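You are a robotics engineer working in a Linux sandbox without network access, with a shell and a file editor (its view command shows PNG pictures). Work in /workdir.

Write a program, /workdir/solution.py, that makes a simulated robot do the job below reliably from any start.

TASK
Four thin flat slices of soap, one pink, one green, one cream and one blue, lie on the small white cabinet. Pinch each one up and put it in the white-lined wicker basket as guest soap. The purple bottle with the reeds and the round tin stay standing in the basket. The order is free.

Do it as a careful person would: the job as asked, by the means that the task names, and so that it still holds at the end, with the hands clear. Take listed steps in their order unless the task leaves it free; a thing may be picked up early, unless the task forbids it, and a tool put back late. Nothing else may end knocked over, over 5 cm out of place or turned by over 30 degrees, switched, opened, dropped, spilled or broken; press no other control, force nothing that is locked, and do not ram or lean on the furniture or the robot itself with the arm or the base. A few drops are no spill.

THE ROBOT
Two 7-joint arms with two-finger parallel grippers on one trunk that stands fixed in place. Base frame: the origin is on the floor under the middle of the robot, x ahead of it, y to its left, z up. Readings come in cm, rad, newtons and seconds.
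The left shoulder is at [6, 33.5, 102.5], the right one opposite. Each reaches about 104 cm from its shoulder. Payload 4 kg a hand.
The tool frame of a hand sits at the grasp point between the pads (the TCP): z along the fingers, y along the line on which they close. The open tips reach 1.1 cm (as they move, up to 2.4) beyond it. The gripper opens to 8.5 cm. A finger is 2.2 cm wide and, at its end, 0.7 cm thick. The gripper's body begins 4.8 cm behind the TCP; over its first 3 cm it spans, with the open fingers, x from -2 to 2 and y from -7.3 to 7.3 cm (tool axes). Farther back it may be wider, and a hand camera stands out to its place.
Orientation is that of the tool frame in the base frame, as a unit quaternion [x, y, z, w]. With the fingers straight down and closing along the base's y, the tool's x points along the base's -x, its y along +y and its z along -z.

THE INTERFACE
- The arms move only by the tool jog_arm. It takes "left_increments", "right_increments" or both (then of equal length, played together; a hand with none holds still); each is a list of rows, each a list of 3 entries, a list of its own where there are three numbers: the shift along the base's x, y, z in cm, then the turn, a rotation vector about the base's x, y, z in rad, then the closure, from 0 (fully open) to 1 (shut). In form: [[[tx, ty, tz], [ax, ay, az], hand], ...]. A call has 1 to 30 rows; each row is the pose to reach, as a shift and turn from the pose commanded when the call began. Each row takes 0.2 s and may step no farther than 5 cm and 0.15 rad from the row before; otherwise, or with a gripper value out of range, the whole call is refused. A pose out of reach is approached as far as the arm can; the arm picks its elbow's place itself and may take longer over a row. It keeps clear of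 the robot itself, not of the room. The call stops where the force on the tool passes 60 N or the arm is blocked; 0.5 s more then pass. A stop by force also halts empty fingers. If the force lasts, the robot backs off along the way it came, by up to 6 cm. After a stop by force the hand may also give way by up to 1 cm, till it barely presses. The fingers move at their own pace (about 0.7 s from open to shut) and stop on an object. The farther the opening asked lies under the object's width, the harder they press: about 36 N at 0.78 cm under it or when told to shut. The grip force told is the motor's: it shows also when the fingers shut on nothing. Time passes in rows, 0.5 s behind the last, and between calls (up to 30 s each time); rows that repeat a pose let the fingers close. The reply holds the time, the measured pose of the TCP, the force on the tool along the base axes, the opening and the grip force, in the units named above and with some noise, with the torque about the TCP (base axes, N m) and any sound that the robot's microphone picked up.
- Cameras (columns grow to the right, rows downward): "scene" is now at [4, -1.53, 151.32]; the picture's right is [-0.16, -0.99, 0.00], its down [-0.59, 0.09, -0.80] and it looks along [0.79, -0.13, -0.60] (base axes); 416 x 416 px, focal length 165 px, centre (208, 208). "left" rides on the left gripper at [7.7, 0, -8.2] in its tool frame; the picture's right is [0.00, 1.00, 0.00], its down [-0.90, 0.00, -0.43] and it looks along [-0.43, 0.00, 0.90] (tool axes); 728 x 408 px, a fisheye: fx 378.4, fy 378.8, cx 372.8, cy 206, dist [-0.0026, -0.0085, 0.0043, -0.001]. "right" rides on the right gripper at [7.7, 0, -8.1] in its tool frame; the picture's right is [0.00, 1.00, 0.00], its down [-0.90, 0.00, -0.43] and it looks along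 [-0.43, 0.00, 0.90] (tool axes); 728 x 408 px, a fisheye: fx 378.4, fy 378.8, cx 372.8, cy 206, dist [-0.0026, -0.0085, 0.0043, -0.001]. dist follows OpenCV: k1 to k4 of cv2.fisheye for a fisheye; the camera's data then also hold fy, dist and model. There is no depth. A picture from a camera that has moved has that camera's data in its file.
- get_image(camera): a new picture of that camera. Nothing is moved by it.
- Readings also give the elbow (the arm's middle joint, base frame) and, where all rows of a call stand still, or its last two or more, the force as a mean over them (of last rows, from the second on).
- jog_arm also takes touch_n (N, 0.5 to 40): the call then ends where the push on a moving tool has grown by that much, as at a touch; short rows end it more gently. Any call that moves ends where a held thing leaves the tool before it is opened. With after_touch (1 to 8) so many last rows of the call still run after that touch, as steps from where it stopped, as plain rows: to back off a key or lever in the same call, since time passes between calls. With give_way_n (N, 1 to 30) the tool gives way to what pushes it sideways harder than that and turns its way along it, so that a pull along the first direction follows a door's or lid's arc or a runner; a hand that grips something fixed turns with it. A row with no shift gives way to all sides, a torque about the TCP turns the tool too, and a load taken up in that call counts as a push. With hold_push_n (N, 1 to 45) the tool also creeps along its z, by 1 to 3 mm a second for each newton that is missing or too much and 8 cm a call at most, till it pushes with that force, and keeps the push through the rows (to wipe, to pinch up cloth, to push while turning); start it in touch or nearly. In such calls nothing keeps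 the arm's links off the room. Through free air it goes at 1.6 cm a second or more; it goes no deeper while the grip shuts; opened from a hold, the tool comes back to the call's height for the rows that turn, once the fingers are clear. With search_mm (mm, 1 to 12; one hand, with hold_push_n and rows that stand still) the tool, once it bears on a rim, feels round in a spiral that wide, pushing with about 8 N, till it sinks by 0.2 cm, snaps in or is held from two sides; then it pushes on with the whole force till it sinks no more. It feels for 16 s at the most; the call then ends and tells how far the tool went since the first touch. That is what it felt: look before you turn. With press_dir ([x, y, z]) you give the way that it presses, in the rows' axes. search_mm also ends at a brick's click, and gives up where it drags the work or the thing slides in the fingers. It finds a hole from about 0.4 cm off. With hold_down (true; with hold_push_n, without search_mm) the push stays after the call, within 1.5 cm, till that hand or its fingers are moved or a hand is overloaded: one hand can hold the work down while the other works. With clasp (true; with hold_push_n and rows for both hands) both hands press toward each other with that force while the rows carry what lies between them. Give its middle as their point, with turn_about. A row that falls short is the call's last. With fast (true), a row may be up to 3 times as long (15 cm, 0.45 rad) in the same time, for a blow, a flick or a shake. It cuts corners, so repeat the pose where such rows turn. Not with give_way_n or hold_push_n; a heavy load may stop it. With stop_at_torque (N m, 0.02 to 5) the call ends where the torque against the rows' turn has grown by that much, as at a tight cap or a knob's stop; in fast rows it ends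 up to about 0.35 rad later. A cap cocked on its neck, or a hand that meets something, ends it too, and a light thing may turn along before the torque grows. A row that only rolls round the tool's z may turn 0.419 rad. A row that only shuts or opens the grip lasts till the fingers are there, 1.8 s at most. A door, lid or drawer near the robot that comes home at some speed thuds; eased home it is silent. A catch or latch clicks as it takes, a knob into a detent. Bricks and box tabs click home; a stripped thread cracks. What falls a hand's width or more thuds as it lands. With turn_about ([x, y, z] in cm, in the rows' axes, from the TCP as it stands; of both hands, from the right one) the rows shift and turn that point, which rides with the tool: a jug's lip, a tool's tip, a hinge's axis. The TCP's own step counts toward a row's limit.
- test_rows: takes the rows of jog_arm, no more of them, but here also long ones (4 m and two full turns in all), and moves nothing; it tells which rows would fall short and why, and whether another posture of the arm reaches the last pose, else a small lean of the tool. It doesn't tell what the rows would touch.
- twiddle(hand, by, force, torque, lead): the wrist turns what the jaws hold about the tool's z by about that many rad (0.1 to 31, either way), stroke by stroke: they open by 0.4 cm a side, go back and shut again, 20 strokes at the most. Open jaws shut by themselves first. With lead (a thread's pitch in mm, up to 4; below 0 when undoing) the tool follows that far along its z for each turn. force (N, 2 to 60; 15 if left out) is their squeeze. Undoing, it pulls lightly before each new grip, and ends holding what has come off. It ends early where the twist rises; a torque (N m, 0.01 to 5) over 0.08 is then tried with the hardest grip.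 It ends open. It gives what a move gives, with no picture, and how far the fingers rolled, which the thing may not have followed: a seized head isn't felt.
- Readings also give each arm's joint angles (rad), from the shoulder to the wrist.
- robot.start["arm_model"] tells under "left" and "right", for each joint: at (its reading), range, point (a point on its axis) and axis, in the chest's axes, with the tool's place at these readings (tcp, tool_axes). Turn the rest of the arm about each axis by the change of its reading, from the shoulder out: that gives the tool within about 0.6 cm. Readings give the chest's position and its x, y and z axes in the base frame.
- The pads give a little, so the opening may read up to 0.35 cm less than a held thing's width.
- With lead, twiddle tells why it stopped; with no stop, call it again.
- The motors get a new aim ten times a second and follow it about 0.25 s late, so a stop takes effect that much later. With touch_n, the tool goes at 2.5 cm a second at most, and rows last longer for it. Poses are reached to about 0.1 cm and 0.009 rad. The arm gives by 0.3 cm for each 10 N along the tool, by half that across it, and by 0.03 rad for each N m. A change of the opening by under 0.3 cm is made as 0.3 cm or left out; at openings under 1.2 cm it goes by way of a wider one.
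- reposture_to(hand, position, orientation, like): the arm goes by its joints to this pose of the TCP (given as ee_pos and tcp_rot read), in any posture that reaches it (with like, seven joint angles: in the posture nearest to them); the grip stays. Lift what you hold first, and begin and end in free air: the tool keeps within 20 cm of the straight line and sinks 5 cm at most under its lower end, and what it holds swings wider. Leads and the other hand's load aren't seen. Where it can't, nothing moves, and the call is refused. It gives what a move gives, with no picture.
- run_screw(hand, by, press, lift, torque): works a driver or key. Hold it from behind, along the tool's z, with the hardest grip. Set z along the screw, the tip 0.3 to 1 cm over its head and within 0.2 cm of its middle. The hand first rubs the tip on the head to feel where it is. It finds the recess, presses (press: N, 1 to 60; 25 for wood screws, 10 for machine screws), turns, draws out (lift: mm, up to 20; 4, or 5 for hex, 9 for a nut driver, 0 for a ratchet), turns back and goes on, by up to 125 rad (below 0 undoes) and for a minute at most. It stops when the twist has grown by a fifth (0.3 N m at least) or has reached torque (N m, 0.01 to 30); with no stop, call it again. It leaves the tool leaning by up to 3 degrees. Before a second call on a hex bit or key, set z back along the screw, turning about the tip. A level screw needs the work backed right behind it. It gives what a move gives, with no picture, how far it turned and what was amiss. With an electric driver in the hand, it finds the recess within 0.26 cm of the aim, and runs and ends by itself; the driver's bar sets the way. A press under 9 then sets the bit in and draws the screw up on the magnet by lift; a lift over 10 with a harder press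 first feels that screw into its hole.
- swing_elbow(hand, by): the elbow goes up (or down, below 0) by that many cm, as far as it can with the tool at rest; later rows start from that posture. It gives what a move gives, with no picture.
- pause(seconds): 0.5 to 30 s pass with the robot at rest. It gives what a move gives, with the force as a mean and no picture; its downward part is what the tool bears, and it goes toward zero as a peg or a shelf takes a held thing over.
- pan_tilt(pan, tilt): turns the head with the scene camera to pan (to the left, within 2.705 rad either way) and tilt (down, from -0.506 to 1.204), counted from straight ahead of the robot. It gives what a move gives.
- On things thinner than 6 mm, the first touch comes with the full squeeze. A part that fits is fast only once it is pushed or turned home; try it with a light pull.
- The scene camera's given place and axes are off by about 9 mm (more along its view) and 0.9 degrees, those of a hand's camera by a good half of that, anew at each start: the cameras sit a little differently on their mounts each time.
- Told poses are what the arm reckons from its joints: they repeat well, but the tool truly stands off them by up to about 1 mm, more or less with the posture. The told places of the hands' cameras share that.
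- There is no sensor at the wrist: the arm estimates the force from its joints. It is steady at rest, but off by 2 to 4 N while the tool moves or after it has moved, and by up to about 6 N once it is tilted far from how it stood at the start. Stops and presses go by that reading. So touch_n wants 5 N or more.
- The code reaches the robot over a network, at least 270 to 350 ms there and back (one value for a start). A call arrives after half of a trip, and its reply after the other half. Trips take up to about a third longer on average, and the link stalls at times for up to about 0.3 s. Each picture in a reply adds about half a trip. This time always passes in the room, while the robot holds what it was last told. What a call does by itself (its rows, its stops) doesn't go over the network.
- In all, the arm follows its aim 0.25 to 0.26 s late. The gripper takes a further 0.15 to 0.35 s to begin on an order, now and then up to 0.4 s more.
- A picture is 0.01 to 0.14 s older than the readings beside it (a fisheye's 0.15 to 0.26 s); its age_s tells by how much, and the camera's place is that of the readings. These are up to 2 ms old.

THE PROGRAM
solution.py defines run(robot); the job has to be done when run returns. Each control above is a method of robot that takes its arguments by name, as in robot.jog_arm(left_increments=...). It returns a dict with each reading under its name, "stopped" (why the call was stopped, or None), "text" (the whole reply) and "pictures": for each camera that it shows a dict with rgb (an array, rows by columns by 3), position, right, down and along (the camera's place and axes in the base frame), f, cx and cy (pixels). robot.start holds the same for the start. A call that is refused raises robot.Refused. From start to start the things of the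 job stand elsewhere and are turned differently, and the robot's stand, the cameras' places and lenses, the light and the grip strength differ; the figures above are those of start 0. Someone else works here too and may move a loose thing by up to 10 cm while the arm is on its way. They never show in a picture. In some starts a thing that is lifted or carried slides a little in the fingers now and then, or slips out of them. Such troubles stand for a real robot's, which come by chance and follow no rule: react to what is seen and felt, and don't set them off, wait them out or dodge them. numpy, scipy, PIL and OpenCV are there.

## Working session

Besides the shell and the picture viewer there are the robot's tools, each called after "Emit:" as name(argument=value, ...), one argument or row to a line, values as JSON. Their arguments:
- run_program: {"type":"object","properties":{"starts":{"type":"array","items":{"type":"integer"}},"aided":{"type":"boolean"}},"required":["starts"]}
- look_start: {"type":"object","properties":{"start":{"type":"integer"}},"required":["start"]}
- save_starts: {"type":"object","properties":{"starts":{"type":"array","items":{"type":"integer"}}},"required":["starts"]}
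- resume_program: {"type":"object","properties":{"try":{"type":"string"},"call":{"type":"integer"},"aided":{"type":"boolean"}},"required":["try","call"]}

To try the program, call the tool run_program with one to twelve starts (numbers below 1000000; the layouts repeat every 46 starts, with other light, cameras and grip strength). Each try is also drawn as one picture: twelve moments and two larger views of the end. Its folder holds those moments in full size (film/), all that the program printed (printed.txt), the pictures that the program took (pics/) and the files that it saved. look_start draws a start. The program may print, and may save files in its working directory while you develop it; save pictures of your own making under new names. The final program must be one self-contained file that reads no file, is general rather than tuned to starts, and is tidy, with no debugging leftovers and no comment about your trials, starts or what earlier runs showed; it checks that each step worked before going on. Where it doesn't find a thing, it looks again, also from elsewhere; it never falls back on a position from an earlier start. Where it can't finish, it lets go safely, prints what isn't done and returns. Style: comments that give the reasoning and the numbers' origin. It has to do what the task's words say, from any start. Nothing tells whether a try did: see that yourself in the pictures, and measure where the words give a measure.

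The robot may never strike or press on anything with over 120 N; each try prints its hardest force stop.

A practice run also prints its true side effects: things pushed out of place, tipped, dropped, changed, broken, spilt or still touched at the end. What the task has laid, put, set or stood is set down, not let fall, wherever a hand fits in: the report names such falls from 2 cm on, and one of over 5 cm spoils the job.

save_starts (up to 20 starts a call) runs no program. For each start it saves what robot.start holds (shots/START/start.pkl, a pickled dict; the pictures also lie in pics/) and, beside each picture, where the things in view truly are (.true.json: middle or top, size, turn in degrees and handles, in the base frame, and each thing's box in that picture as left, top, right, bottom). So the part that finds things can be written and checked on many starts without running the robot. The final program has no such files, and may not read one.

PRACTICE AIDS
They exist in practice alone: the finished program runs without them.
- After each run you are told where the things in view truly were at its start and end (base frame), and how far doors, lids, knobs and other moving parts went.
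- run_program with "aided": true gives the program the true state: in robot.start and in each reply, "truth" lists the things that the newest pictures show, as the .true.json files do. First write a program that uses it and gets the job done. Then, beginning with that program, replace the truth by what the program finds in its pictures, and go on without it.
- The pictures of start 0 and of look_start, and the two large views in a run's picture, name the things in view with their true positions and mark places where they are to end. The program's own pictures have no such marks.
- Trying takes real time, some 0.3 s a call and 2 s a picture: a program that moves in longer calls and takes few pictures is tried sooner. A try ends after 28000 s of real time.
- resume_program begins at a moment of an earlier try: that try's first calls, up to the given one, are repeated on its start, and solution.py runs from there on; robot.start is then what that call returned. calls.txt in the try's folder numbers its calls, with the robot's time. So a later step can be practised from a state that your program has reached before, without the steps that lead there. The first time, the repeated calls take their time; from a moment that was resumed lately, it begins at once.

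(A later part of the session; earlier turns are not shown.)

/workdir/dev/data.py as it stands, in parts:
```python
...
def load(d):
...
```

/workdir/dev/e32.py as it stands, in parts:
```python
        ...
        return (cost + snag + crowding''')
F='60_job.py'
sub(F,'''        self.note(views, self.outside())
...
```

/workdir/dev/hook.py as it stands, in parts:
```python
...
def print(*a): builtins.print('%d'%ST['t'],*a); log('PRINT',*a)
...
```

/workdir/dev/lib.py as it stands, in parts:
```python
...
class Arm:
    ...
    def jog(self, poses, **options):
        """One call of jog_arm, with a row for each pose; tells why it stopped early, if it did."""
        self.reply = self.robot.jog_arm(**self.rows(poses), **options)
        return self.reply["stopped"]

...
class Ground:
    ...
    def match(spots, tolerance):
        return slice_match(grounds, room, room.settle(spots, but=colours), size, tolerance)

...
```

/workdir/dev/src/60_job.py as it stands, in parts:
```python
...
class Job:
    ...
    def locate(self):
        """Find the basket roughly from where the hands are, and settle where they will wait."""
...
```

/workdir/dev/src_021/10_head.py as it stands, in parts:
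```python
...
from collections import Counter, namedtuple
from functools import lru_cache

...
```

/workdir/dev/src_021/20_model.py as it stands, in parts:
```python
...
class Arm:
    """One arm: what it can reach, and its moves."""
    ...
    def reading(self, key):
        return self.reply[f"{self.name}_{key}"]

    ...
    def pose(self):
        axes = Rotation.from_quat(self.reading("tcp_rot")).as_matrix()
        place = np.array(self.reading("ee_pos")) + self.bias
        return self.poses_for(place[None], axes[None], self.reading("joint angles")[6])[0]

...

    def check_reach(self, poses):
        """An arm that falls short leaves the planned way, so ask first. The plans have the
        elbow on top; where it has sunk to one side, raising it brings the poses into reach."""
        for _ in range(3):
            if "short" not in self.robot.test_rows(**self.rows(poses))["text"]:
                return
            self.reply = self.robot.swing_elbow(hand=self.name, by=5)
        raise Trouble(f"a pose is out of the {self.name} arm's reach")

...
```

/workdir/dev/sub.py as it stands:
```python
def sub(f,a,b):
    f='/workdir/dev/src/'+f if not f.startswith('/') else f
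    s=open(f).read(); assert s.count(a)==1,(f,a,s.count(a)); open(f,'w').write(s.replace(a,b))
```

```bash
cd /workdir/dev; cat src/30_plan.py; cat t30.py; cat hook.py; cat s.sh; cat sub.py
```

```text
# --------------------------------------------------------------------------- planning

def crowding(clearance, wanted):
    """Cost of a clearance under the wanted one; steep under 0.3 cm, the error of measuring."""
    return over(wanted - clearance) ** 2 + 10 * over(0.3 - clearance)


def plan_path(arm, room, goal):
    """Poses along a short, free way from the hand's pose to a goal."""
    start, shape = arm.pose, arm.shape()
    shape = shape[np.argsort(-length(shape[:, :2]))]   # of each cell, keep the outermost point
    cells = np.round(shape / np.where(shape[:, 2:] > 0, 1.5, 2.5))
    sparse = shape[np.unique(cells, axis=0, return_index=True)[1]]
    ends = np.array([start, goal])

    def free(points):
        return np.minimum(room.clearance(points), room.off_top(points) - SLICE[2])

    def penalty(poses, points):
        total = (length(over(3.0 - free(carried(points, poses))) ** 2)
                 + 3 * arm.strain(poses, room))
        if arm.load is not None:   # carry low and over the top, not over the floor
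            load = carried(arm.load.points.mean(0)[None], poses)[..., 0, :]
            total += (0.05 * over(off_rectangle(load, room.top, TOP_HALF), -4) ** 2
                      + 0.02 * (load[..., 2] - TOP_Z))
        return total

    def band(values, points):
        """Cost and gradient of the way as an elastic band that the things push away."""
        poses = values.reshape(-1, 6) / POSE_SCALE
        probes = penalty(poses[:, None] + 0.02 * np.eye(7, 6) / POSE_SCALE, points)
        legs = np.diff(np.vstack([start, poses, goal]), axis=0) * POSE_SCALE
        slope = (probes[:, :6] - probes[:, 6:]) / 0.02 - 0.6 * np.diff(legs, axis=0)
        return probes[:, 6].sum() + 0.3 * (legs ** 2).sum(), slope.ravel()

    def sound(way, margin):
        """Whether a way keeps the margin, except close to an end that has less itself."""
        poses = polyline(way * POSE_SCALE, 0.7) / POSE_SCALE
        away = length(poses[:, None, :3] - ends[:, :3])
        wanted = (free(carried(shape, ends)).min(1) - 0.2 + 0.15 * over(away, 3)).min(1)
        return ((free(carried(shape, poses)).min(1) > np.minimum(wanted, margin)).all()
                and arm.strain(poses, room).max() < 0.5 + arm.strain(ends, room).max())

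    if (arm.load is None or length(goal[:3] - start[:3]) < 4) and sound(ends, 2.5):
        return ends[1:]
    # First guesses rise and draw back towards the robot, which clears the rim and the reeds.
    back = unit((arm.shoulder - goal[:3]) * (1, 1, 0))
    share = np.linspace(0, 1, 14 + int(length((goal - start) * POSE_SCALE) / 3))[1:-1, None]
    guesses = np.array([start + share * (goal - start) + np.sin(np.pi * share) ** 0.6
                        * np.r_[far * back + high * UP, lean * np.cross(UP, back)[:2], 0]
                        for far, high, lean in grid(range(0, 25, 6), range(0, 21, 5), (0, 0.3))])
    for guess in guesses[np.argsort(penalty(guesses, sparse).sum(1))[[0, 3, 9]]]:
        for points in (sparse, shape):
            values = minimize(band, (guess * POSE_SCALE).ravel(), (points,), "L-BFGS-B", jac=True,
                              options={"maxfun": 80}).x
            way = np.vstack([start, values.reshape(-1, 6) / POSE_SCALE, goal])
            if sound(way, 1.0):
                return way[1:]
            # A corner may have got between two poses or two points: go on with more of both.
            guess = np.hstack([way[:-1], (way[:-1] + way[1:]) / 2]).reshape(-1, 6)[1:]
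    raise Trouble(f"no free way for the {arm.name} hand")


def plan_view(arm, room, eye, targets):
    """A pose with the camera near eye and the targets in the picture, clear of the fingers."""
    shape, now = np.vstack([arm.shape(), hand_points(OPEN)])[::5], arm.pose

    def poses_for(values):   # the camera's place, the lean and the spin
        return shifted(values, -axes_of(values) @ CAMERA_AT)

    def cost(values):
        poses = poses_for(values)
        rays = unit(targets - values[:, None, :3]) @ (axes_of(poses) @ CAMERA_AXES)
        # The fingers cover the picture from 0.12 rad under its middle, so aim 0.18 rad over it.
        aim = ((rays - (0, -0.18, 0.98)) ** 2 * (0.2, 1, 1)).sum(2).mean(1)
        return (0.02 * length(values[:, :3] - eye) ** 2 + 100 * aim + 10 * arm.strain(poses, room)
                + 3 * over(3 - room.clearance(carried(shape, poses)).min(1)) ** 2
                + 0.05 * abs(values[:, 5] - now[5]))

    spin = arm.side * np.pi + np.arctan2(*(targets.mean(0) - arm.shoulder)[1::-1])
    middle, wide = np.r_[eye, 0, 0, spin], np.array([20, 20, 10, 0.8, 0.8, 2.8])
    values, best = evolve(cost, middle - wide, middle + wide, draws=2000, rounds=40)
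    return poses_for(values[None])[0], best


class Pinch:
    """The best way for one arm to pinch a slice that lies on the top."""

    def __init__(self, arm, room, colour, spot, quarters=range(4)):
        self.arm, self.room, self.colour, self.spot = arm, room, colour, spot
        self.size = room.sizes[colour]
        self.middle = np.r_[spot[:2], spot[3] + self.size[2] / 2]
        # Values: the pads' skew to the slice, roll, pitch and shift along the gripped sides.
        # The arm reaches far only with leaning fingers. Pitch does no harm, but a roll of
        # 0.14 rad already lifts one tip by half the slice's thickness.
        wide = np.array([0.3, 0.14, 1.0, 0.6])
        found = {q: evolve(lambda values: self.costs(values, q), -wide, wide, draws=150, rounds=8)
                 for q in quarters}
        self.quarter = min(found, key=lambda q: found[q][1])
        values, self.cost = found[self.quarter]
        self.width, self.opening = self.widths(self.quarter)
        self.pose, self.hover = (poses[0] for poses in self.poses(values[None], self.quarter))

    def widths(self, quarter):
        """Even quarter turns grip across the slice, odd ones end to end; 0.6 cm play a side."""
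        width = float(self.size[1 - quarter % 2])
        return width, width + 1.2

    def poses(self, values, quarter):
        """Poses with the open tips on the top, and poses 5 cm back to look from."""
        skew, roll, pitch, shift = values.T
        opening, yaw = self.widths(quarter)[1], self.spot[2] + quarter * np.pi / 2
        axes = tilted(yaw + skew, roll, pitch)
        # Of a leaning pad only the lower corner is beside the slice: centre that on it.
        corner = -0.6 * np.clip(axes[:, 2, 0] / 0.6, -1, 1)
        places = (self.middle + shift[:, None] * (np.cos(yaw), np.sin(yaw), 0)
                  - corner[:, None] * axes[:, :, 0] - (tip_reach(opening) - 0.4) * axes[:, :, 2])
        tips = grid((-1.1, 1.1), (-opening / 2 - 0.7, opening / 2 + 0.7), (tip_reach(opening),))
        places[:, 2] = self.spot[3] - (axes[:, 2] @ tips.T).min(1)
        poses = self.arm.poses_for(places, axes)
        return poses, shifted(poses, 1.0 * UP - 4.0 * axes[:, :, 2])

    def costs(self, values, quarter):
        room, (width, opening) = self.room, self.widths(quarter)
        skew, roll, pitch, shift = values.T
        poses, hovers = self.poses(values, quarter)
        shape = hand_points(opening)
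        points, tips = carried(shape, poses), shape[:, 2] > 0
        above = (points + (hovers - poses)[:, None, :3])[:, ::2]
        eyes = carried(CAMERA_AT[None], hovers)
        # From there the camera needs a free line of sight, and one that does not graze the top.
        sight = self.middle + np.linspace(0.2, 0.9, 6)[:, None] * (eyes - self.middle)
        return (2 * crowding(room.clearance(points).min(1), 1.3)
                + crowding(room.clearance(above).min(1), 1.8)
                + crowding(room.off_top(points[:, shape[:, 2] < -2]).min(1) - SLICE[2], 1.0)
                + crowding(room.off_slices(points[:, tips], self.colour).min(1) + 0.15, 0.8)
                + 10 * (self.arm.strain(shifted(poses, UP), room) + self.arm.strain(hovers, room))
                + 0.4 * np.minimum(over(1.8 - room.clearance(sight).min(1)), 2.5)
                + 3 * over(0.65 - unit(eyes[:, 0] - self.middle)[:, 2])
                + 15 * skew ** 2 + 8 * ((width + 0.7) * roll) ** 2 + 0.6 * pitch ** 2
                + (0.5 + quarter % 2) * shift ** 2 + 0.35 * (quarter % 2))


class SetDown:
    """The best way for an arm to lay its load down: in the basket, or at a spot of the top."""

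    def __init__(self, arm, room, load, spot=None):
        self.arm, self.room, self.inside = arm, room, spot is None
        self.middle, self.spin = load.points.mean(0), arm.pose[5]
        self.opening = round(load.width + 0.6, 1)   # enough to let go; more would widen the hand
        self.shape = np.vstack([hand_points(self.opening), load.points])
        self.low = self.shape[self.shape[:, 2] > 1.0]
        self.turn = 0.0 if load.width < SLICE[0] else np.pi / 2   # slice's yaw less the hand's
        # Values: the slice's place in the basket's frame, and the hand's yaw, roll and pitch.
        if self.inside:
            # The hand is 13 cm wide and 4 cm thick. It fits only with its flat side to the tin,
            # on the side away from the bottle; there is room for three slices in a row.
            side = np.sign(local(room.tin, room.basket)[1] - local(room.bottle, room.basket)[1])
            yaws = room.tin[2] + np.array([-0.5, 0.5]) * np.pi
            middles = grid((-2.0, 1.0, 4.0), (5.0 * side,), yaws, (0,), (0,))
            # It leans so that its widest part, 11 cm up, is midway between the walls.
            middles[:, 3] = -middles[:, 0] / 11 * np.sin(middles[:, 2] - room.basket[2])
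            wide = (1.6, 2.2, 0.5, 0.3, 0.3)
        else:
            (x, y), yaws = local(spot, room.basket), spot[2] - self.turn + np.array([0, np.pi])
            middles, wide = grid((x,), (y,), yaws, (0,), (0,)), (0, 0, 0, 0.3, 1.0)
        effort = dict(draws=400, rounds=14) if self.inside else dict(draws=100, rounds=3)
        values, self.cost = min((evolve(self.costs, middle - wide, middle + wide, **effort)
                                 for middle in middles), key=lambda found: found[1])
        self.pose, self.hover, self.spot = (result[0] for result in self.poses(values[None]))

    def poses(self, values):
        """Poses at the first touch, poses above that, and where the slice comes to lie."""
        room, axes = self.room, tilted(*values[:, 2:].T)
        middles = put(values[:, :3] * (1, 1, 0), room.basket) + TOP_Z * UP
        poses = self.arm.poses_for(middles - axes @ self.middle, axes)
        low = carried(self.low, poses)
        touch = (room.ground(low, 0.0) - low[..., 2]).max(1, keepdims=True)
        poses = shifted(poses, touch * UP)
        # The hand tapers and the walls are upright, so any way out between straight up and
        # back along the fingers is free. Halfway between them costs the least reach.
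        way = UP - axes[:, :, 2]
        rise = (RIM_Z + 2 if self.inside else TOP_Z + 2.5) - touch - low[..., 2:].min(1)
        return (poses, shifted(poses, rise * way / way[:, 2:]),
                room.settle(np.c_[middles[:, :2], values[:, 2] + self.turn]))

    def costs(self, values):
        room = self.room
        poses, hovers, spots = self.poses(values)
        points = carried(self.shape, poses)
        fall = carried(self.middle[None], poses)[:, 0, 2] - spots[:, 3] - SLICE[2] / 2
        cost = (4 * crowding(room.clearance(points, self.inside).min(1), 1.3)
                + 10 * (self.arm.strain(shifted(poses, UP), room) + self.arm.strain(hovers, room))
                + 0.2 * fall ** 2 + 5 * over(fall, 1.5) + 0.2 * values[:, 3] ** 2)
        if self.arm.load is not None:   # a short turn keeps the slice in the air less long
            cost += 0.1 * abs(poses[:, 5] - self.spin)
        if not self.inside:
            body = room.off_top(points[:, self.shape[:, 2] < -2]).min(1) - SLICE[2]
            return cost + crowding(body, 1.0) + fall ** 2
        rise = (hovers - poses)[:, None, :3]
        halfway, above = (points[:, ::2] + share * rise for share in (0.5, 1))
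        lying = put(SLICE_POINTS[::2], spots) + (spots[:, 3, None, None] + SLICE[2]) * UP
        # On the floor is best; failing that, squarely on another slice, so that it lies flat.
        # The far end is filled first: a leaning hand has its lower finger on the near side.
        pile = spots[:, 3] - FLOOR_Z
        uneven = (abs(room.ground(lying, 0.3) - spots[:, 3:]) > 0.1).mean(1)
        # Passing within 3 mm of a pile, the hand or its load may catch on it this much too high.
        low = carried(self.low, poses)
        snag = (room.ground(low, 0.3) - low[..., 2]).max(1)
        return (cost + snag + crowding(room.off_bottle(halfway).min(1), 1.5)
                + crowding(room.clearance(above).min(1), 1.5)
                + crowding(room.clearance(lying, inside=True).min(1), 1.0)
                + 0.8 * pile + 0.6 * pile ** 2 + 3 * uneven + 0.25 * (5.0 - values[:, 0]))


def plan_relay(giver, taker, room):
    """Where one hand can lay its load on the top, so that a hand takes it well from there."""
    places = put(grid(np.linspace(-1, 1, 7) * (TOP_HALF[0] - 3),
                      np.linspace(-1, 1, 14) * (TOP_HALF[1] - 3), (TOP_Z,)), room.top)
    places = places[(room.clearance(places) > 3.5) & (room.off_slices(places) > 3.5)]
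    options = []
    for place in sorted(places, key=lambda point: length(point - taker.shoulder))[:6]:
        # A slice that points at the taker's shoulder lets its fingers lean without roll.
        towards = np.arctan2(*(place - taker.shoulder)[1::-1])
        for yaw in towards + taker.side * np.array([0.0, 0.45]):
            spot = np.r_[place[:2], yaw, TOP_Z]
            down = SetDown(giver, room, giver.load, spot)
            pinch = Pinch(taker, room, giver.load.colour, spot, (0, 2))
            options.append((down.cost + pinch.cost, down))
    if not options:
        raise Trouble("no room on the top to lay a slice down")
    return min(options, key=lambda option: option[0])[1]


import pickle,glob,numpy as np
np.set_printoptions(precision=2,suppress=True,linewidth=160)
F=glob.glob('/workdir/shots/*/start.pkl'); S=[pickle.load(open(f,'rb')) for f in F]; print(len(F))
for a in('left','right'):
    Q=np.array([s[a+'_joint angles'] for s in S]); print(a,Q.min(0),Q.max(0))
    for f,s,q in zip(F,S,Q):
        if q[1]<.1 or abs(q[0])>1.3: print('  ',f[15:-10],q,s[a+'_ee_pos'])


# ------------------------------------------------------------------ dev logging (not in the final file)
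import pickle, time, traceback, builtins
np.set_printoptions(precision=2,suppress=True,linewidth=220)
LOG=open('log.txt','w'); JL=open('jog.txt','w'); SH=[]; T={}; ST=dict(t=0,tag='',held=None)
def log(*a): builtins.print('%6.1f'%ST['t'],*a,file=LOG,flush=True)
def print(*a): builtins.print('%d'%ST['t'],*a); log('PRINT',*a)
def tsp(k): o=T[k]; return np.array([*o['centre'][:2],np.radians(o['yaw'])])
def terr(spot,k):
    if k not in T: return ''
    e=spot[:3]-tsp(k); return 'err %.2f/%.2f'%(length(e[:2]),abs(wrap(e[2],np.pi)))+(' dz %.1f tilt %s'%(spot[3]+.5-T[k]['centre'][2],T[k].get('tilt')) if len(spot)>3 else '')
def tnote(r):
    if 'truth' not in r: return
    from itertools import combinations
    old=dict(T); so=[o for o in r['truth'] if o['name']=='soap end']
    if so and (len(so)==4 or all(c in T for c in COLOURS)):
        cs=COLOURS if len(so)==4 else min(combinations(COLOURS,len(so)),key=lambda cs:sum(min(3-(c==ST['held']),length(np.array(T[c]['centre'])-o['centre'])) for c,o in zip(cs,so)))
        T.update(zip(cs,so))
    for o in r['truth']:
        k={'wicker basket':'basket','patterned tin':'tin','reed diffuser bottle':'bottle'}.get(o['name'])
        if k and 'centre' in o: T[k]=o
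    for k in old:
        if k!=ST['held'] and length(np.array(old[k]['centre'])-T[k]['centre'])>.25: log('   MOVED',k,old[k]['centre'],old[k]['yaw'],'->',T[k]['centre'],T[k]['yaw'],T[k].get('tilt'))
class Spy:
    def __init__(s,r): s.r=r; s.start=r.start; s.Refused=r.Refused; tnote(r.start)
    def __getattr__(s,n):
        def f(**k):
            r=getattr(s.r,n)(**k); ST['t']=r.get('time_s',ST['t'])
            if n=='get_image': tnote(r)
            if n=='test_rows' and 'every row' not in r['text']: log('   TEST',r['text'][:300])
            if r.get('stopped') and 'touch_n' not in k: log('   STOP',r['stopped'])
            if 'sound' in r: log('   SOUND',r['sound'])
            extra=[x for x in r if x not in s.start and x not in('stopped','text','pictures')]
            if extra and n=='jog_arm': builtins.print('extra',{x:r[x] for x in extra},file=JL)
            return r
        return f
def wrapm(cls,name,after=None,before=None):
    f=getattr(cls,name)
    def g(*a,**k):
        if before: before(*a,**k)
        r=f(*a,**k)
        if after: after(r,*a,**k)
        return r
    setattr(cls,name,g)
def wrapf(name,after):
    f=globals()[name]
    def g(*a,**k): r=f(*a,**k); after(r,*a,**k); return r
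    globals()[name]=g
def _j(r,s,poses,**k):
    m=s.pose-poses[-1]; builtins.print(s.name,len(poses),'t',s.reply['time_s'],'to',poses[-1],'miss %.2f %.3f'%(length(m[:3]),length(m[3:])),np.array(s.reading('joint angles')),'model %.2f %.2f'%(s.elbow_angle(poses[-1]),s.posture(poses[-1])[2]),'gap',s.gap,s.reading('contact_force'),k or '',r or '',file=JL,flush=True)
wrapm(Arm,'jog',_j)
wrapm(Arm,'feel',lambda r,s,g,b: log('   feel %.2f'%r,s.reading('contact_force'),'gap',s.gap,(s.reply['stopped'] or 'NO TOUCH')[:60]))
wrapm(Arm,'grip',lambda r,s,o: log('   grip %.1f ->'%o,s.gap,s.reading('gripper_force')))
def _l(v,s,a):
    SH.append(dict(cam=a.name,tag=ST['tag'],t=ST['t'],pic=dict(v.picture),gap=a.gap,pose=a.pose,truth=dict(T),room=pickle.loads(pickle.dumps(s.room.__dict__))))
    if a.load and a.load.colour in T: log('   inhand',(np.array(T[a.load.colour]['centre'])-a.pose[:3])@axes_of(a.pose)-a.load.points.mean(0),'tilt',T[a.load.colour]['tilt'],'gap',a.gap)
wrapm(Job,'look',_l)
def tag(t,*a): ST['tag']=t; log(t,*a)
wrapm(Job,'survey',lambda r,s,n: log('   basket',s.room.basket,terr(s.room.basket,'basket'),'mounts',*s.mounts.values()),lambda s,n: tag('survey'))
wrapm(Job,'search',None,lambda s,c,**k: tag('search '+c))
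wrapm(Job,'top_is_clear',None,lambda s: tag('final'))
def _a(s,p): ST['held']=None; tag('hover '+p.colour,p.arm.name,'q',p.quarter,'cost %.2f'%p.cost,p.spot,np.degrees(p.pose[3:]).round())
wrapm(Job,'aim',None,_a)
def _t(s,p): ST['held']=p.colour; log('take cost %.2f'%p.cost,np.degrees(p.pose[3:]).round())
wrapm(Job,'take',None,_t)
wrapm(Job,'deliver',None,lambda s,a: tag('over '+a.load.colour))
wrapm(Job,'laying_costs',lambda r,s: log('   laying',np.array(list(r.values()))))
wrapm(Job,'lay',None,lambda s,a,d: log('lay',a.name,'inside' if d.inside else 'RELAY','cost %.2f'%d.cost,np.array(local(d.spot,s.room.basket)),d.spot,np.degrees(d.pose[3:]).round()))
wrapf('find_slices',lambda r,v,room,c,size,inside,near: log('   #%d'%(len(SH)-1),'EDGE' if size[2]>2 else 'in' if inside else 'near' if near is not None else 'top',*['%s %.2f %s %s |'%(k,m,sp[:3] if m>.33 else '',terr(sp,k) if m>.33 else '') for k,(sp,_,m) in r.items()]))
for _n,_k in (('find_basket','basket'),('find_top','top'),('find_bottle','bottle'),('find_tin','tin')):
    wrapf(_n,lambda r,*a,_k=_k: log('   '+_k,r[0],'%.2f'%r[1],terr(r[0],_k)))
wrapf('plan_view',lambda r,a,*x: builtins.print('view',a.name,r[0],'%.1f'%r[1],file=JL))
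wrapm(Job,'finish',lambda r,s: pickle.dump({a.name:m for a,m in s.mounts.items()},open('mount.pkl','wb')))
def _tp(r,view,room):
    masks, wide = [view.uncovered * basket_hollow(view, room.basket)], np.array([0.4, 0.4, 0.05])
    log('   tin_in_place',r,'%.2f'%-evolve(lambda spots: -tin_match([view], masks, spots, 1.2), room.tin - wide, room.tin + wide, draws=150, rounds=3)[1])
wrapf('tin_in_place',_tp)
_run=run
def run(robot):
    try: _run(Spy(robot))
    except Exception: log(traceback.format_exc()); raise
    finally:
        pickle.dump(SH,open('shots.pkl','wb'))
        for k in T: log('END',k,T[k]['centre'],T[k]['yaw'],T[k].get('tilt'))
#!/bin/bash
# short digest of runs: s.sh 013
for d in /workdir/runs/$1_start${2:-*}; do echo "== $(basename $d)"; grep -E "PRINT|MOVED|STOP|TEST|SOUND|Traceback|Error|in_place False" $d/log.txt | tr -s ' ' | cut -c1-230; 
python3 - $d <<'P'
import sys,re
L=open(sys.argv[1]+'/log.txt').read()
f=lambda p:' '.join(re.findall(p,L))
print('  take',f(r'take cost (\S+)'),'| lay',f(r'inside cost (\S+)'),'| feel',f(r'feel (\S+)'),'| near',f(r'near \w+ (\S+)'),'| in',f(r'#\d+ in \w+ (\S+)'),'| tin',f(r'in_place \w+ (\S+)'))
print('  end z/tilt',' '.join('%s/%s'%x for x in re.findall(r'END (?:pink|green|cream|blue) \[\S+ \S+ (\S+)\] \S+ (\S+)',L)))
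P
done
def sub(f,a,b):
    f='/workdir/dev/src/'+f if not f.startswith('/') else f
    s=open(f).read(); assert s.count(a)==1,(f,a,s.count(a)); open(f,'w').write(s.replace(a,b))
```

```bash
cd /workdir/dev; python3 t30.py 2>&1 | tail -90
```

```text
74
left [-1.1  -0.11 -1.36  1.18 -0.22  1.45 -2.93] [0.66 0.43 1.07 1.57 0.42 1.76 2.71]
   27608 [ 0.53  0.05 -0.02  1.38  0.    1.71  2.59] [34.35, 15.38, 117.75]
   1083 [-0.28 -0.02  0.    1.53  0.    1.64 -2.86] [35.18, 41.4, 115.71]
   27625 [-0.41 -0.01  0.14  1.57  0.    1.58 -2.58] [32.47, 49.47, 114.06]
   5 [ 0.65  0.02  0.13  1.38 -0.    1.74  2.62] [33.61, 16.77, 119.03]
   3061 [-0.04  0.01  0.17  1.51 -0.    1.62 -2.93] [37.45, 39.36, 114.99]
   27603 [ 0.23  0.06 -0.34  1.4   0.02  1.69  2.57] [34.18, 15.73, 117.2]
   25 [-1.05 -0.09 -0.52  1.48 -0.04  1.74 -2.61] [30.61, 44.91, 118.69]
   27610 [ 0.55  0.09 -0.04  1.34  0.    1.71  2.55] [35.04, 13.73, 117.67]
   27606 [ 0.45  0.01 -0.07  1.42  0.    1.71  2.62] [33.42, 17.24, 117.83]
   2049 [-1.1  -0.11 -0.52  1.55 -0.05  1.69 -2.56] [29.73, 45.46, 116.94]
   10 [ 0.22  0.06 -0.36  1.42  0.02  1.67  2.57] [34.25, 15.55, 116.66]
   7063 [-0.09  0.07  0.46  1.48 -0.04  1.6  -2.59] [36.48, 49.85, 114.25]
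   4076 [ 0.56  0.07 -0.01  1.34  0.    1.73  2.57] [34.7, 14.57, 118.54]
   4 [ 0.45  0.09 -0.14  1.38  0.01  1.68  2.55] [34.96, 13.96, 116.92]
   5041 [ 0.51  0.06 -0.05  1.35  0.    1.74  2.58] [34.39, 15.15, 118.68]
   28 [ 0.57  0.09 -0.01  1.31  0.    1.74  2.56] [34.99, 13.81, 118.69]
right [-0.84 -0.5  -1.7   0.79 -0.04  1.42 -2.22] [2.31 0.67 1.59 1.57 0.67 1.89 2.94]
   23024 [ 2.24 -0.5   1.26  1.38  0.51  1.89  2.29] [38.42, -25.34, 118.66]
   5018 [ 0.18  0.1  -0.45  1.42  0.04  1.64  2.52] [34.93, -14.03, 115.6]
   23 [ 0.53  0.03 -0.    1.4   0.    1.72  2.61] [33.76, -16.58, 118.17]
   27612 [ 0.56  0.07 -0.01  1.37  0.    1.7   2.57] [34.78, -14.34, 117.44]
   27609 [-0.5   0.09  0.43  1.37 -0.04  1.7  -2.22] [28.58, -59.74, 117.38]
   27 [ 0.12  0.1  -0.52  1.41  0.05  1.64  2.52] [34.87, -14.23, 115.79]
   21 [0.58 0.08 0.   1.35 0.   1.71 2.57] [34.9, -14.07, 117.76]
   27603 [ 0.59  0.09  0.01  1.38 -0.    1.68  2.56] [35.06, -13.67, 116.83]
   27600 [ 2.31 -0.34  1.59  1.37  0.34  1.75  2.49] [40.01, -22.69, 117.25]
   19 [ 0.55  0.05 -0.01  1.4   0.    1.69  2.59] [34.3, -15.46, 117.39]
   27605 [ 0.47  0.05 -0.07  1.34  0.    1.75  2.59] [34.08, -15.89, 119.16]
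   5016 [ 2.3  -0.33  1.59  1.36  0.34  1.77  2.5 ] [39.86, -22.89, 117.9]
   20 [ 0.18  0.03 -0.02  1.37  0.    1.74  2.94] [37.63, -26.42, 118.93]
   32 [ 0.54  0.1  -0.06  1.29  0.01  1.75  2.55] [35.13, -13.55, 119.02]
   4077 [ 0.53  0.09 -0.05  1.39  0.01  1.66  2.56] [35.02, -13.74, 116.35]
   4076 [ 0.44  0.03 -0.09  1.4   0.    1.71  2.61] [33.79, -16.65, 118.09]
   28 [ 0.4  -0.   -0.11  1.43  0.    1.72  2.64] [32.97, -18.01, 118.26]
   1014 [ 0.21  0.06 -0.36  1.4   0.02  1.68  2.57] [34.27, -15.64, 117.21]
   4070 [ 0.39 -0.01 -0.1   1.42 -0.    1.73  2.65] [32.77, -18.48, 118.54]
```

```bash
cd /workdir/dev; cp -r src src_024; python3 - <<'P'
import pickle,glob,numpy as np
np.set_printoptions(precision=2,suppress=True,linewidth=160)
F=glob.glob('/workdir/shots/*/start.pkl'); S=[pickle.load(open(f,'rb')) for f in F]
for a,side in(('left',1),('right',-1)):
    d=[]
    for s in S:
        p=np.array(s[a+'_ee_pos'])-[6,33.5*side,0]; d.append(s[a+'_joint angles'][0]+side*np.arctan2(p[1],p[0]))
    print(a,np.sort(d))
P
python3 - <<'P'
import re,glob,numpy as np
np.set_printoptions(precision=2,suppress=True,linewidth=160)
for d in sorted(glob.glob('/workdir/runs/02[124]_start*')):
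    out={}
    for l in open(d+'/jog.txt'):
        m=re.match(r'(left|right) \d+ t (\S+) to \[(.*?)\] miss \S+ \S+ \[(.*?)\]',l)
        if m:
            side=1 if m[1]=='left' else -1
            p=np.array(m[3].split(),float); q=np.array(m[4].split(),float)
            e=q[0]+side*np.arctan2(p[1]-33.5*side,p[0]-6)
            if abs(e)>abs(out.get(m[1],(0,))[0]): out[m[1]]=(round(e,2),float(m[2]),q[:3])
    print(d[14:],out)
P
```

```text
left [-0.9  -0.8  -0.74 -0.74 -0.73 -0.68 -0.66 -0.63 -0.62 -0.6  -0.52 -0.49 -0.45 -0.45 -0.44 -0.43 -0.42 -0.4  -0.4  -0.38 -0.37 -0.36 -0.36 -0.35 -0.35 -0.35
 -0.34 -0.33 -0.33 -0.33 -0.32 -0.32 -0.31 -0.3  -0.3  -0.3  -0.3  -0.29 -0.28 -0.27 -0.25 -0.25 -0.14 -0.14 -0.13 -0.13 -0.12 -0.12 -0.11 -0.1  -0.09 -0.07
 -0.06 -0.06 -0.06 -0.05 -0.05 -0.05 -0.04 -0.04 -0.04 -0.02 -0.02 -0.02 -0.02 -0.02 -0.02  0.1   0.13  0.14  0.4   0.55  0.76  0.78]
right [-1.1  -1.09 -1.08 -1.07 -1.07 -1.04 -1.03 -1.01 -1.   -0.96 -0.95 -0.95 -0.95 -0.93 -0.93 -0.88 -0.88 -0.87 -0.85 -0.84 -0.84 -0.82 -0.81 -0.81 -0.78 -0.78
 -0.76 -0.76 -0.73 -0.72 -0.71 -0.69 -0.67 -0.66 -0.66 -0.64 -0.56 -0.49 -0.49 -0.48 -0.47 -0.45 -0.42 -0.41 -0.41 -0.39 -0.35 -0.13 -0.13 -0.1  -0.09 -0.08
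 -0.06 -0.06 -0.06 -0.04 -0.03 -0.02 -0.02 -0.01 -0.01 -0.01 -0.01 -0.01 -0.   -0.   -0.    0.    0.01  0.02  0.36  1.99  2.    2.  ]
021_start9201 {'right': (np.float64(0.76), 207.5, array([0.44, 0.34, 1.11])), 'left': (np.float64(0.42), 74.5, array([0.51, 0.26, 0.59]))}
021_start9202 {'right': (np.float64(0.6), 52.4, array([0.42, 0.29, 0.84])), 'left': (np.float64(-0.28), 155.5, array([-0.11,  1.32, -0.24]))}
021_start9205 {'right': (np.float64(0.43), 51.2, array([0.3 , 0.26, 0.59])), 'left': (np.float64(-0.34), 59.4, array([-0.2 ,  0.4 , -0.13]))}
021_start9209 {'right': (np.float64(-0.76), 4.3, array([-1.02,  0.44, -1.15])), 'left': (np.float64(-0.27), 139.9, array([ 0.04,  1.02, -0.46]))}
021_start9210 {'right': (np.float64(-0.79), 15.0, array([-0.17,  0.22, -1.01])), 'left': (np.float64(-0.7), 142.9, array([-0.56,  0.79, -0.58]))}
021_start9214 {'right': (np.float64(-0.78), 3.7, array([-1.05,  0.46, -1.2 ])), 'left': (np.float64(0.42), 170.1, array([0.79, 0.6 , 0.57]))}
021_start9225 {'right': (np.float64(0.39), 26.9, array([0.99, 0.25, 0.53])), 'left': (np.float64(0.84), 142.2, array([0.51, 0.19, 0.57]))}
021_start9228 {'right': (np.float64(-0.59), 302.4, array([-0.37,  1.09, -0.78])), 'left': (np.float64(-0.34), 215.7, array([-0.17,  1.34, -0.66]))}
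021_start9229 {'right': (np.float64(-0.41), 361.7, array([-0.12,  1.18, -0.44])), 'left': (np.float64(-0.37), 404.0, array([-0.38,  0.28, -0.49]))}
021_start9231 {'right': (np.float64(-0.51), 443.1, array([-0.29,  1.05, -0.52])), 'left': (np.float64(0.72), 274.2, array([0.72, 0.33, 1.05]))}
022_start13803 {'right': (np.float64(0.56), 52.5, array([0.39, 0.28, 0.78])), 'left': (np.float64(0.43), 398.5, array([0.74, 0.46, 0.44]))}
022_start13807 {'right': (np.float64(-0.81), 3.9, array([-1.  ,  0.5 , -1.29])), 'left': (np.float64(0.35), 177.8, array([0.97, 1.31, 0.45]))}
022_start13812 {'right': (np.float64(0.49), 50.7, array([0.29, 0.27, 0.68])), 'left': (np.float64(0.46), 60.0, array([0.77, 0.4 , 0.45]))}
022_start13816 {'right': (np.float64(-0.43), 4.1, array([-0.53,  0.28, -0.55])), 'left': (np.float64(0.9), 539.9, array([0.81, 0.48, 1.45]))}
022_start13819 {'right': (np.float64(0.88), 389.7, array([0.68, 0.48, 1.45])), 'left': (np.float64(-0.51), 479.6, array([-0.46,  0.3 , -0.68]))}
022_start13822 {'right': (np.float64(-0.37), 50.6, array([-0.06,  0.76, -0.7 ])), 'left': (np.float64(-0.6), 486.1, array([-0.61,  0.33, -0.82]))}
022_start13827 {'right': (np.float64(-0.54), 27.4, array([-0.16,  0.43, -0.83])), 'left': (np.float64(0.46), 97.6, array([0.99, 0.67, 0.39]))}
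022_start13832 {'right': (np.float64(0.65), 50.5, array([1.11, 0.38, 0.78])), 'left': (np.float64(0.6), 366.2, array([0.5 , 0.3 , 0.85]))}
022_start9210 {'right': (np.float64(-0.7), 19.1, array([-0.17,  0.32, -0.89])), 'left': (np.float64(-0.62), 36.0, array([-0.47,  0.24, -0.48]))}
022_start9214 {'right': (np.float64(-0.78), 3.7, array([-1.05,  0.46, -1.2 ])), 'left': (np.float64(-0.26), 378.9, array([ 0.04,  0.61, -0.29]))}
022_start9225 {'right': (np.float64(0.39), 25.6, array([0.99, 0.25, 0.53])), 'left': (np.float64(0.57), 114.6, array([0.25, 0.14, 0.24]))}
022_start9229 {'right': (np.float64(0.41), 443.9, array([0.24, 0.26, 0.56])), 'left': (np.float64(-0.47), 540.9, array([-0.48,  0.3 , -0.64]))}
024_start23001 {'right': (np.float64(-0.69), 33.8, array([-0.36,  0.3 , -0.83])), 'left': (np.float64(0.43), 86.1, array([0.52, 0.25, 0.6 ]))}
024_start23006 {'right': (np.float64(0.5), 34.2, array([1.31, 0.9 , 0.52])), 'left': (np.float64(0.69), 423.8, array([0.59, 0.32, 1.01]))}
024_start23009 {'right': (np.float64(-0.48), 4.3, array([-0.74,  0.29, -0.64])), 'left': (np.float64(-0.56), 363.0, array([-0.46,  0.3 , -0.75]))}
024_start23013 {'right': (np.float64(0.56), 306.2, array([0.9 , 0.92, 0.72])), 'left': (np.float64(0.61), 21.7, array([0.58, 0.29, 0.85]))}
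024_start23017 {'right': (np.float64(-0.65), 15.6, array([-0.3 ,  0.49, -1.03])), 'left': (np.float64(0.51), 262.2, array([1.11, 1.29, 0.93]))}
024_start23018 {'right': (np.float64(0.64), 50.9, array([1.37, 0.91, 0.85])), 'left': (np.float64(0.76), 326.0, array([1.12, 0.54, 0.81]))}
024_start23020 {'right': (np.float64(0.78), 208.3, array([0.52, 0.37, 1.16])), 'left': (np.float64(0.41), 148.2, array([0.49, 0.25, 0.55]))}
024_start23023 {'right': (np.float64(0.62), 283.2, array([0.44, 0.31, 0.89])), 'left': (np.float64(0.53), 297.6, array([0.51, 0.28, 0.74]))}
024_start23024 {'right': (np.float64(2.84), 448.8, array([ 3.05, -1.35,  2.52])), 'left': (np.float64(-0.39), 6.7, array([ 0.08,  0.24, -0.43]))}
024_start23026 {'right': (np.float64(-0.49), 386.6, array([-0.69,  0.3 , -0.65])), 'left': (np.float64(0.37), 259.1, array([0.68, 1.02, 0.83]))}
024_start23030 {'right': (np.float64(-0.77), 37.8, array([-0.45,  0.52, -1.12])), 'left': (np.float64(0.47), 307.7, array([1.12, 1.43, 1.09]))}
024_start23033 {'right': (np.float64(-0.46), 4.2, array([-0.75,  0.29, -0.61])), 'left': (np.float64(-0.35), 7.5, array([ 0.12,  0.49, -0.46]))}
```

```bash
cd /workdir/dev; python3 - <<'P'
from sub import sub
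sub('20_model.py','''    def check_reach(self, poses):
''','''    def face_forward(self):
        """The shoulder gives each pose in two ways, half a turn of its first joint apart. Turned
        backwards, that joint soon meets its stop; so change over, while the hand is in free air."""
        angles, way = list(self.reading("joint angles")), self.pose[:3] - self.shoulder
        first = float(-self.side * np.arctan2(way[1], way[0]))
        if abs(angles[0] - first) > 1.3:   # nearly a quarter turn, from where it may go either way
            self.reply = self.robot.reposture_to(
                hand=self.name, position=self.reading("ee_pos"),
                orientation=self.reading("tcp_rot"),
                like=[first, abs(angles[1]), 0.0, angles[3], 0.0, *angles[5:]])

    def check_reach(self, poses):
''')
sub('60_job.py','''        room = self.room
        self.locate()
''','''        room = self.room
        for arm in self.arms:
            with suppress(self.robot.Refused):   # the other arm may still do the job alone
                arm.face_forward()
        self.locate()
''')
sub('10_head.py','from functools import','from contextlib import suppress\nfrom functools import')
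P
cat > e33.py <<'P'

def run(robot):
    np.set_printoptions(precision=2,suppress=True)
    for n in ('left','right'):
        a=Arm(robot,n); print(n,a.pose,a.reading('joint angles'))
        a.face_forward(); print(n,a.pose,a.reading('joint angles'),a.reply['time_s'],a.reply.get('stopped'))
    print(a.reply['text'][:300])
P
./build.sh e33.py
```

```text
(no output)
```

Emit:
run_program(
  starts=[23024,5016],
  aided=true,
)

```text
start 23024: the program ran to its end; ended at 7 s after 1 calls; force stops 0; side effects: none; picture: runs/026_start23024/film.png
truly, at the start (base frame, cm): soap end middle [83.2, -15.6, 78.7], turned -10.0 degrees; wicker basket top [76.0, -0.5, 78.7], turned 0.0 degrees; soap end middle [71.9, -16.0, 78.7], turned -12.0 degrees; soap end middle [82.2, -22.4, 78.7], turned 109.0 degrees; soap end middle [73.5, 11.7, 78.7], turned 90.0 degrees; diffuser flower middle [79.6, -5.6, 88.9], turned -20.0 degrees; patterned tin middle [75.0, 1.0, 82.9], turned -12.0 degrees; diffuser reed middle [79.2, -4.2, 89.8], turned -110.0 degrees; diffuser reed middle [79.6, -3.7, 90.0], turned -155.0 degrees; diffuser reed middle [79.2, -4.9, 89.6], turned -65.0 degrees; diffuser reed middle [80.3, -3.7, 90.2], turned 160.0 degrees; diffuser reed middle [80.8, -4.2, 90.4], turned 115.0 degrees; diffuser reed middle [80.8, -4.8, 90.6], turned 70.0 degrees; wicker basket middle [76.0, -0.5, 82.6], turned 3.0 degrees
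truly, at the end (base frame, cm): soap end middle [83.2, -15.6, 78.7], turned -10.0 degrees; wicker basket top [76.0, -0.5, 78.7], turned 0.0 degrees; soap end middle [71.9, -16.0, 78.7], turned -12.0 degrees; soap end middle [82.2, -22.4, 78.7], turned 109.0 degrees; soap end middle [73.5, 11.7, 78.7], turned 90.0 degrees; diffuser flower middle [79.6, -5.6, 88.9], turned -20.0 degrees; patterned tin middle [75.0, 1.0, 82.9], turned -12.0 degrees; diffuser reed middle [79.2, -4.2, 89.8], turned -110.0 degrees; diffuser reed middle [79.6, -3.7, 90.0], turned -155.0 degrees; diffuser reed middle [79.2, -4.9, 89.6], turned -65.0 degrees; diffuser reed middle [80.3, -3.7, 90.2], turned 160.0 degrees; diffuser reed middle [80.8, -4.2, 90.4], turned 115.0 degrees; diffuser reed middle [80.8, -4.8, 90.6], turned 70.0 degrees; wicker basket middle [76.0, -0.5, 82.6], turned 3.0 degrees
left [ 45.08   9.02 110.94   0.    -0.     0.  ] [0.279, 0.379, -0.422, 1.218, 0.152, 1.574, 2.466]
left [ 45.08   9.02 110.94   0.    -0.     0.  ] [0.279, 0.379, -0.422, 1.218, 0.152, 1.574, 2.466] 0.0 None
right [ 38.59 -25.5  118.67  -0.    -0.    -0.01] [2.238, -0.504, 1.265, 1.381, 0.508, 1.885, 2.295]
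right [ 38.56 -25.51 118.67  -0.01  -0.01  -0.01] [0.079, 0.056, -0.169, 1.351, 0.017, 1.73, 2.892] 6.5 None
time_s: 6.5
left_ee_pos: [45.05, 9.18, 110.94]
left_tcp_rot: [0.0, 1.0, 0.0, 0.0]
left_contact_force: [-0.7, -1.3, 0.7]
left_moment: [0.16, -0.13, 0.01]
left_finger_gap: 8.5
left_gripper_force: 0.1
left_joint angles: [0.279, 0.379, -0.422, 1.218, 0.154, 1.574, 2.466]
left_elbow: [20.91, 29.3, 141.69

start 5016: the program ran to its end; ended at 7 s after 1 calls; force stops 0; side effects: none; picture: runs/026_start5016/film.png
truly, at the start (base frame, cm): soap end middle [91.4, -18.2, 78.7], turned 117.0 degrees; soap end middle [77.2, -12.7, 78.7], turned -179.0 degrees; soap end middle [89.1, -9.8, 78.7], turned -13.0 degrees; soap end middle [84.2, 16.7, 78.7], turned 90.0 degrees
truly, at the end (base frame, cm): soap end middle [91.4, -18.2, 78.7], turned 117.0 degrees; soap end middle [77.2, -12.7, 78.7], turned -179.0 degrees; soap end middle [89.1, -9.8, 78.7], turned -13.0 degrees; soap end middle [84.2, 16.7, 78.7], turned 90.0 degrees
left [ 36.06  10.28 115.29   0.    -0.     0.  ] [0.534, 0.157, -0.131, 1.346, 0.021, 1.641, 2.478]
left [ 36.06  10.28 115.29   0.    -0.     0.  ] [0.534, 0.157, -0.131, 1.346, 0.021, 1.641, 2.478] 0.0 None
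right [ 39.82 -23.03 117.9    0.    -0.     0.  ] [2.304, -0.328, 1.592, 1.356, 0.335, 1.766, 2.498]
right [ 39.77 -23.05 117.93  -0.    -0.01   0.  ] [0.003, 0.11, -0.333, 1.323, 0.04, 1.709, 2.812] 6.8 None
time_s: 6.8
left_ee_pos: [36.18, 10.36, 115.3]
left_tcp_rot: [0.0, 1.0, 0.0, 0.0]
left_contact_force: [1.1, 0.2, -0.2]
left_moment: [0.0, 0.21, 0.15]
left_finger_gap: 8.52
left_gripper_force: 0.0
left_joint angles: [0.534, 0.157, -0.131, 1.346, 0.021, 1.641, 2.478]
left_elbow: [11.9, 30.2, 144.1]
ri
```

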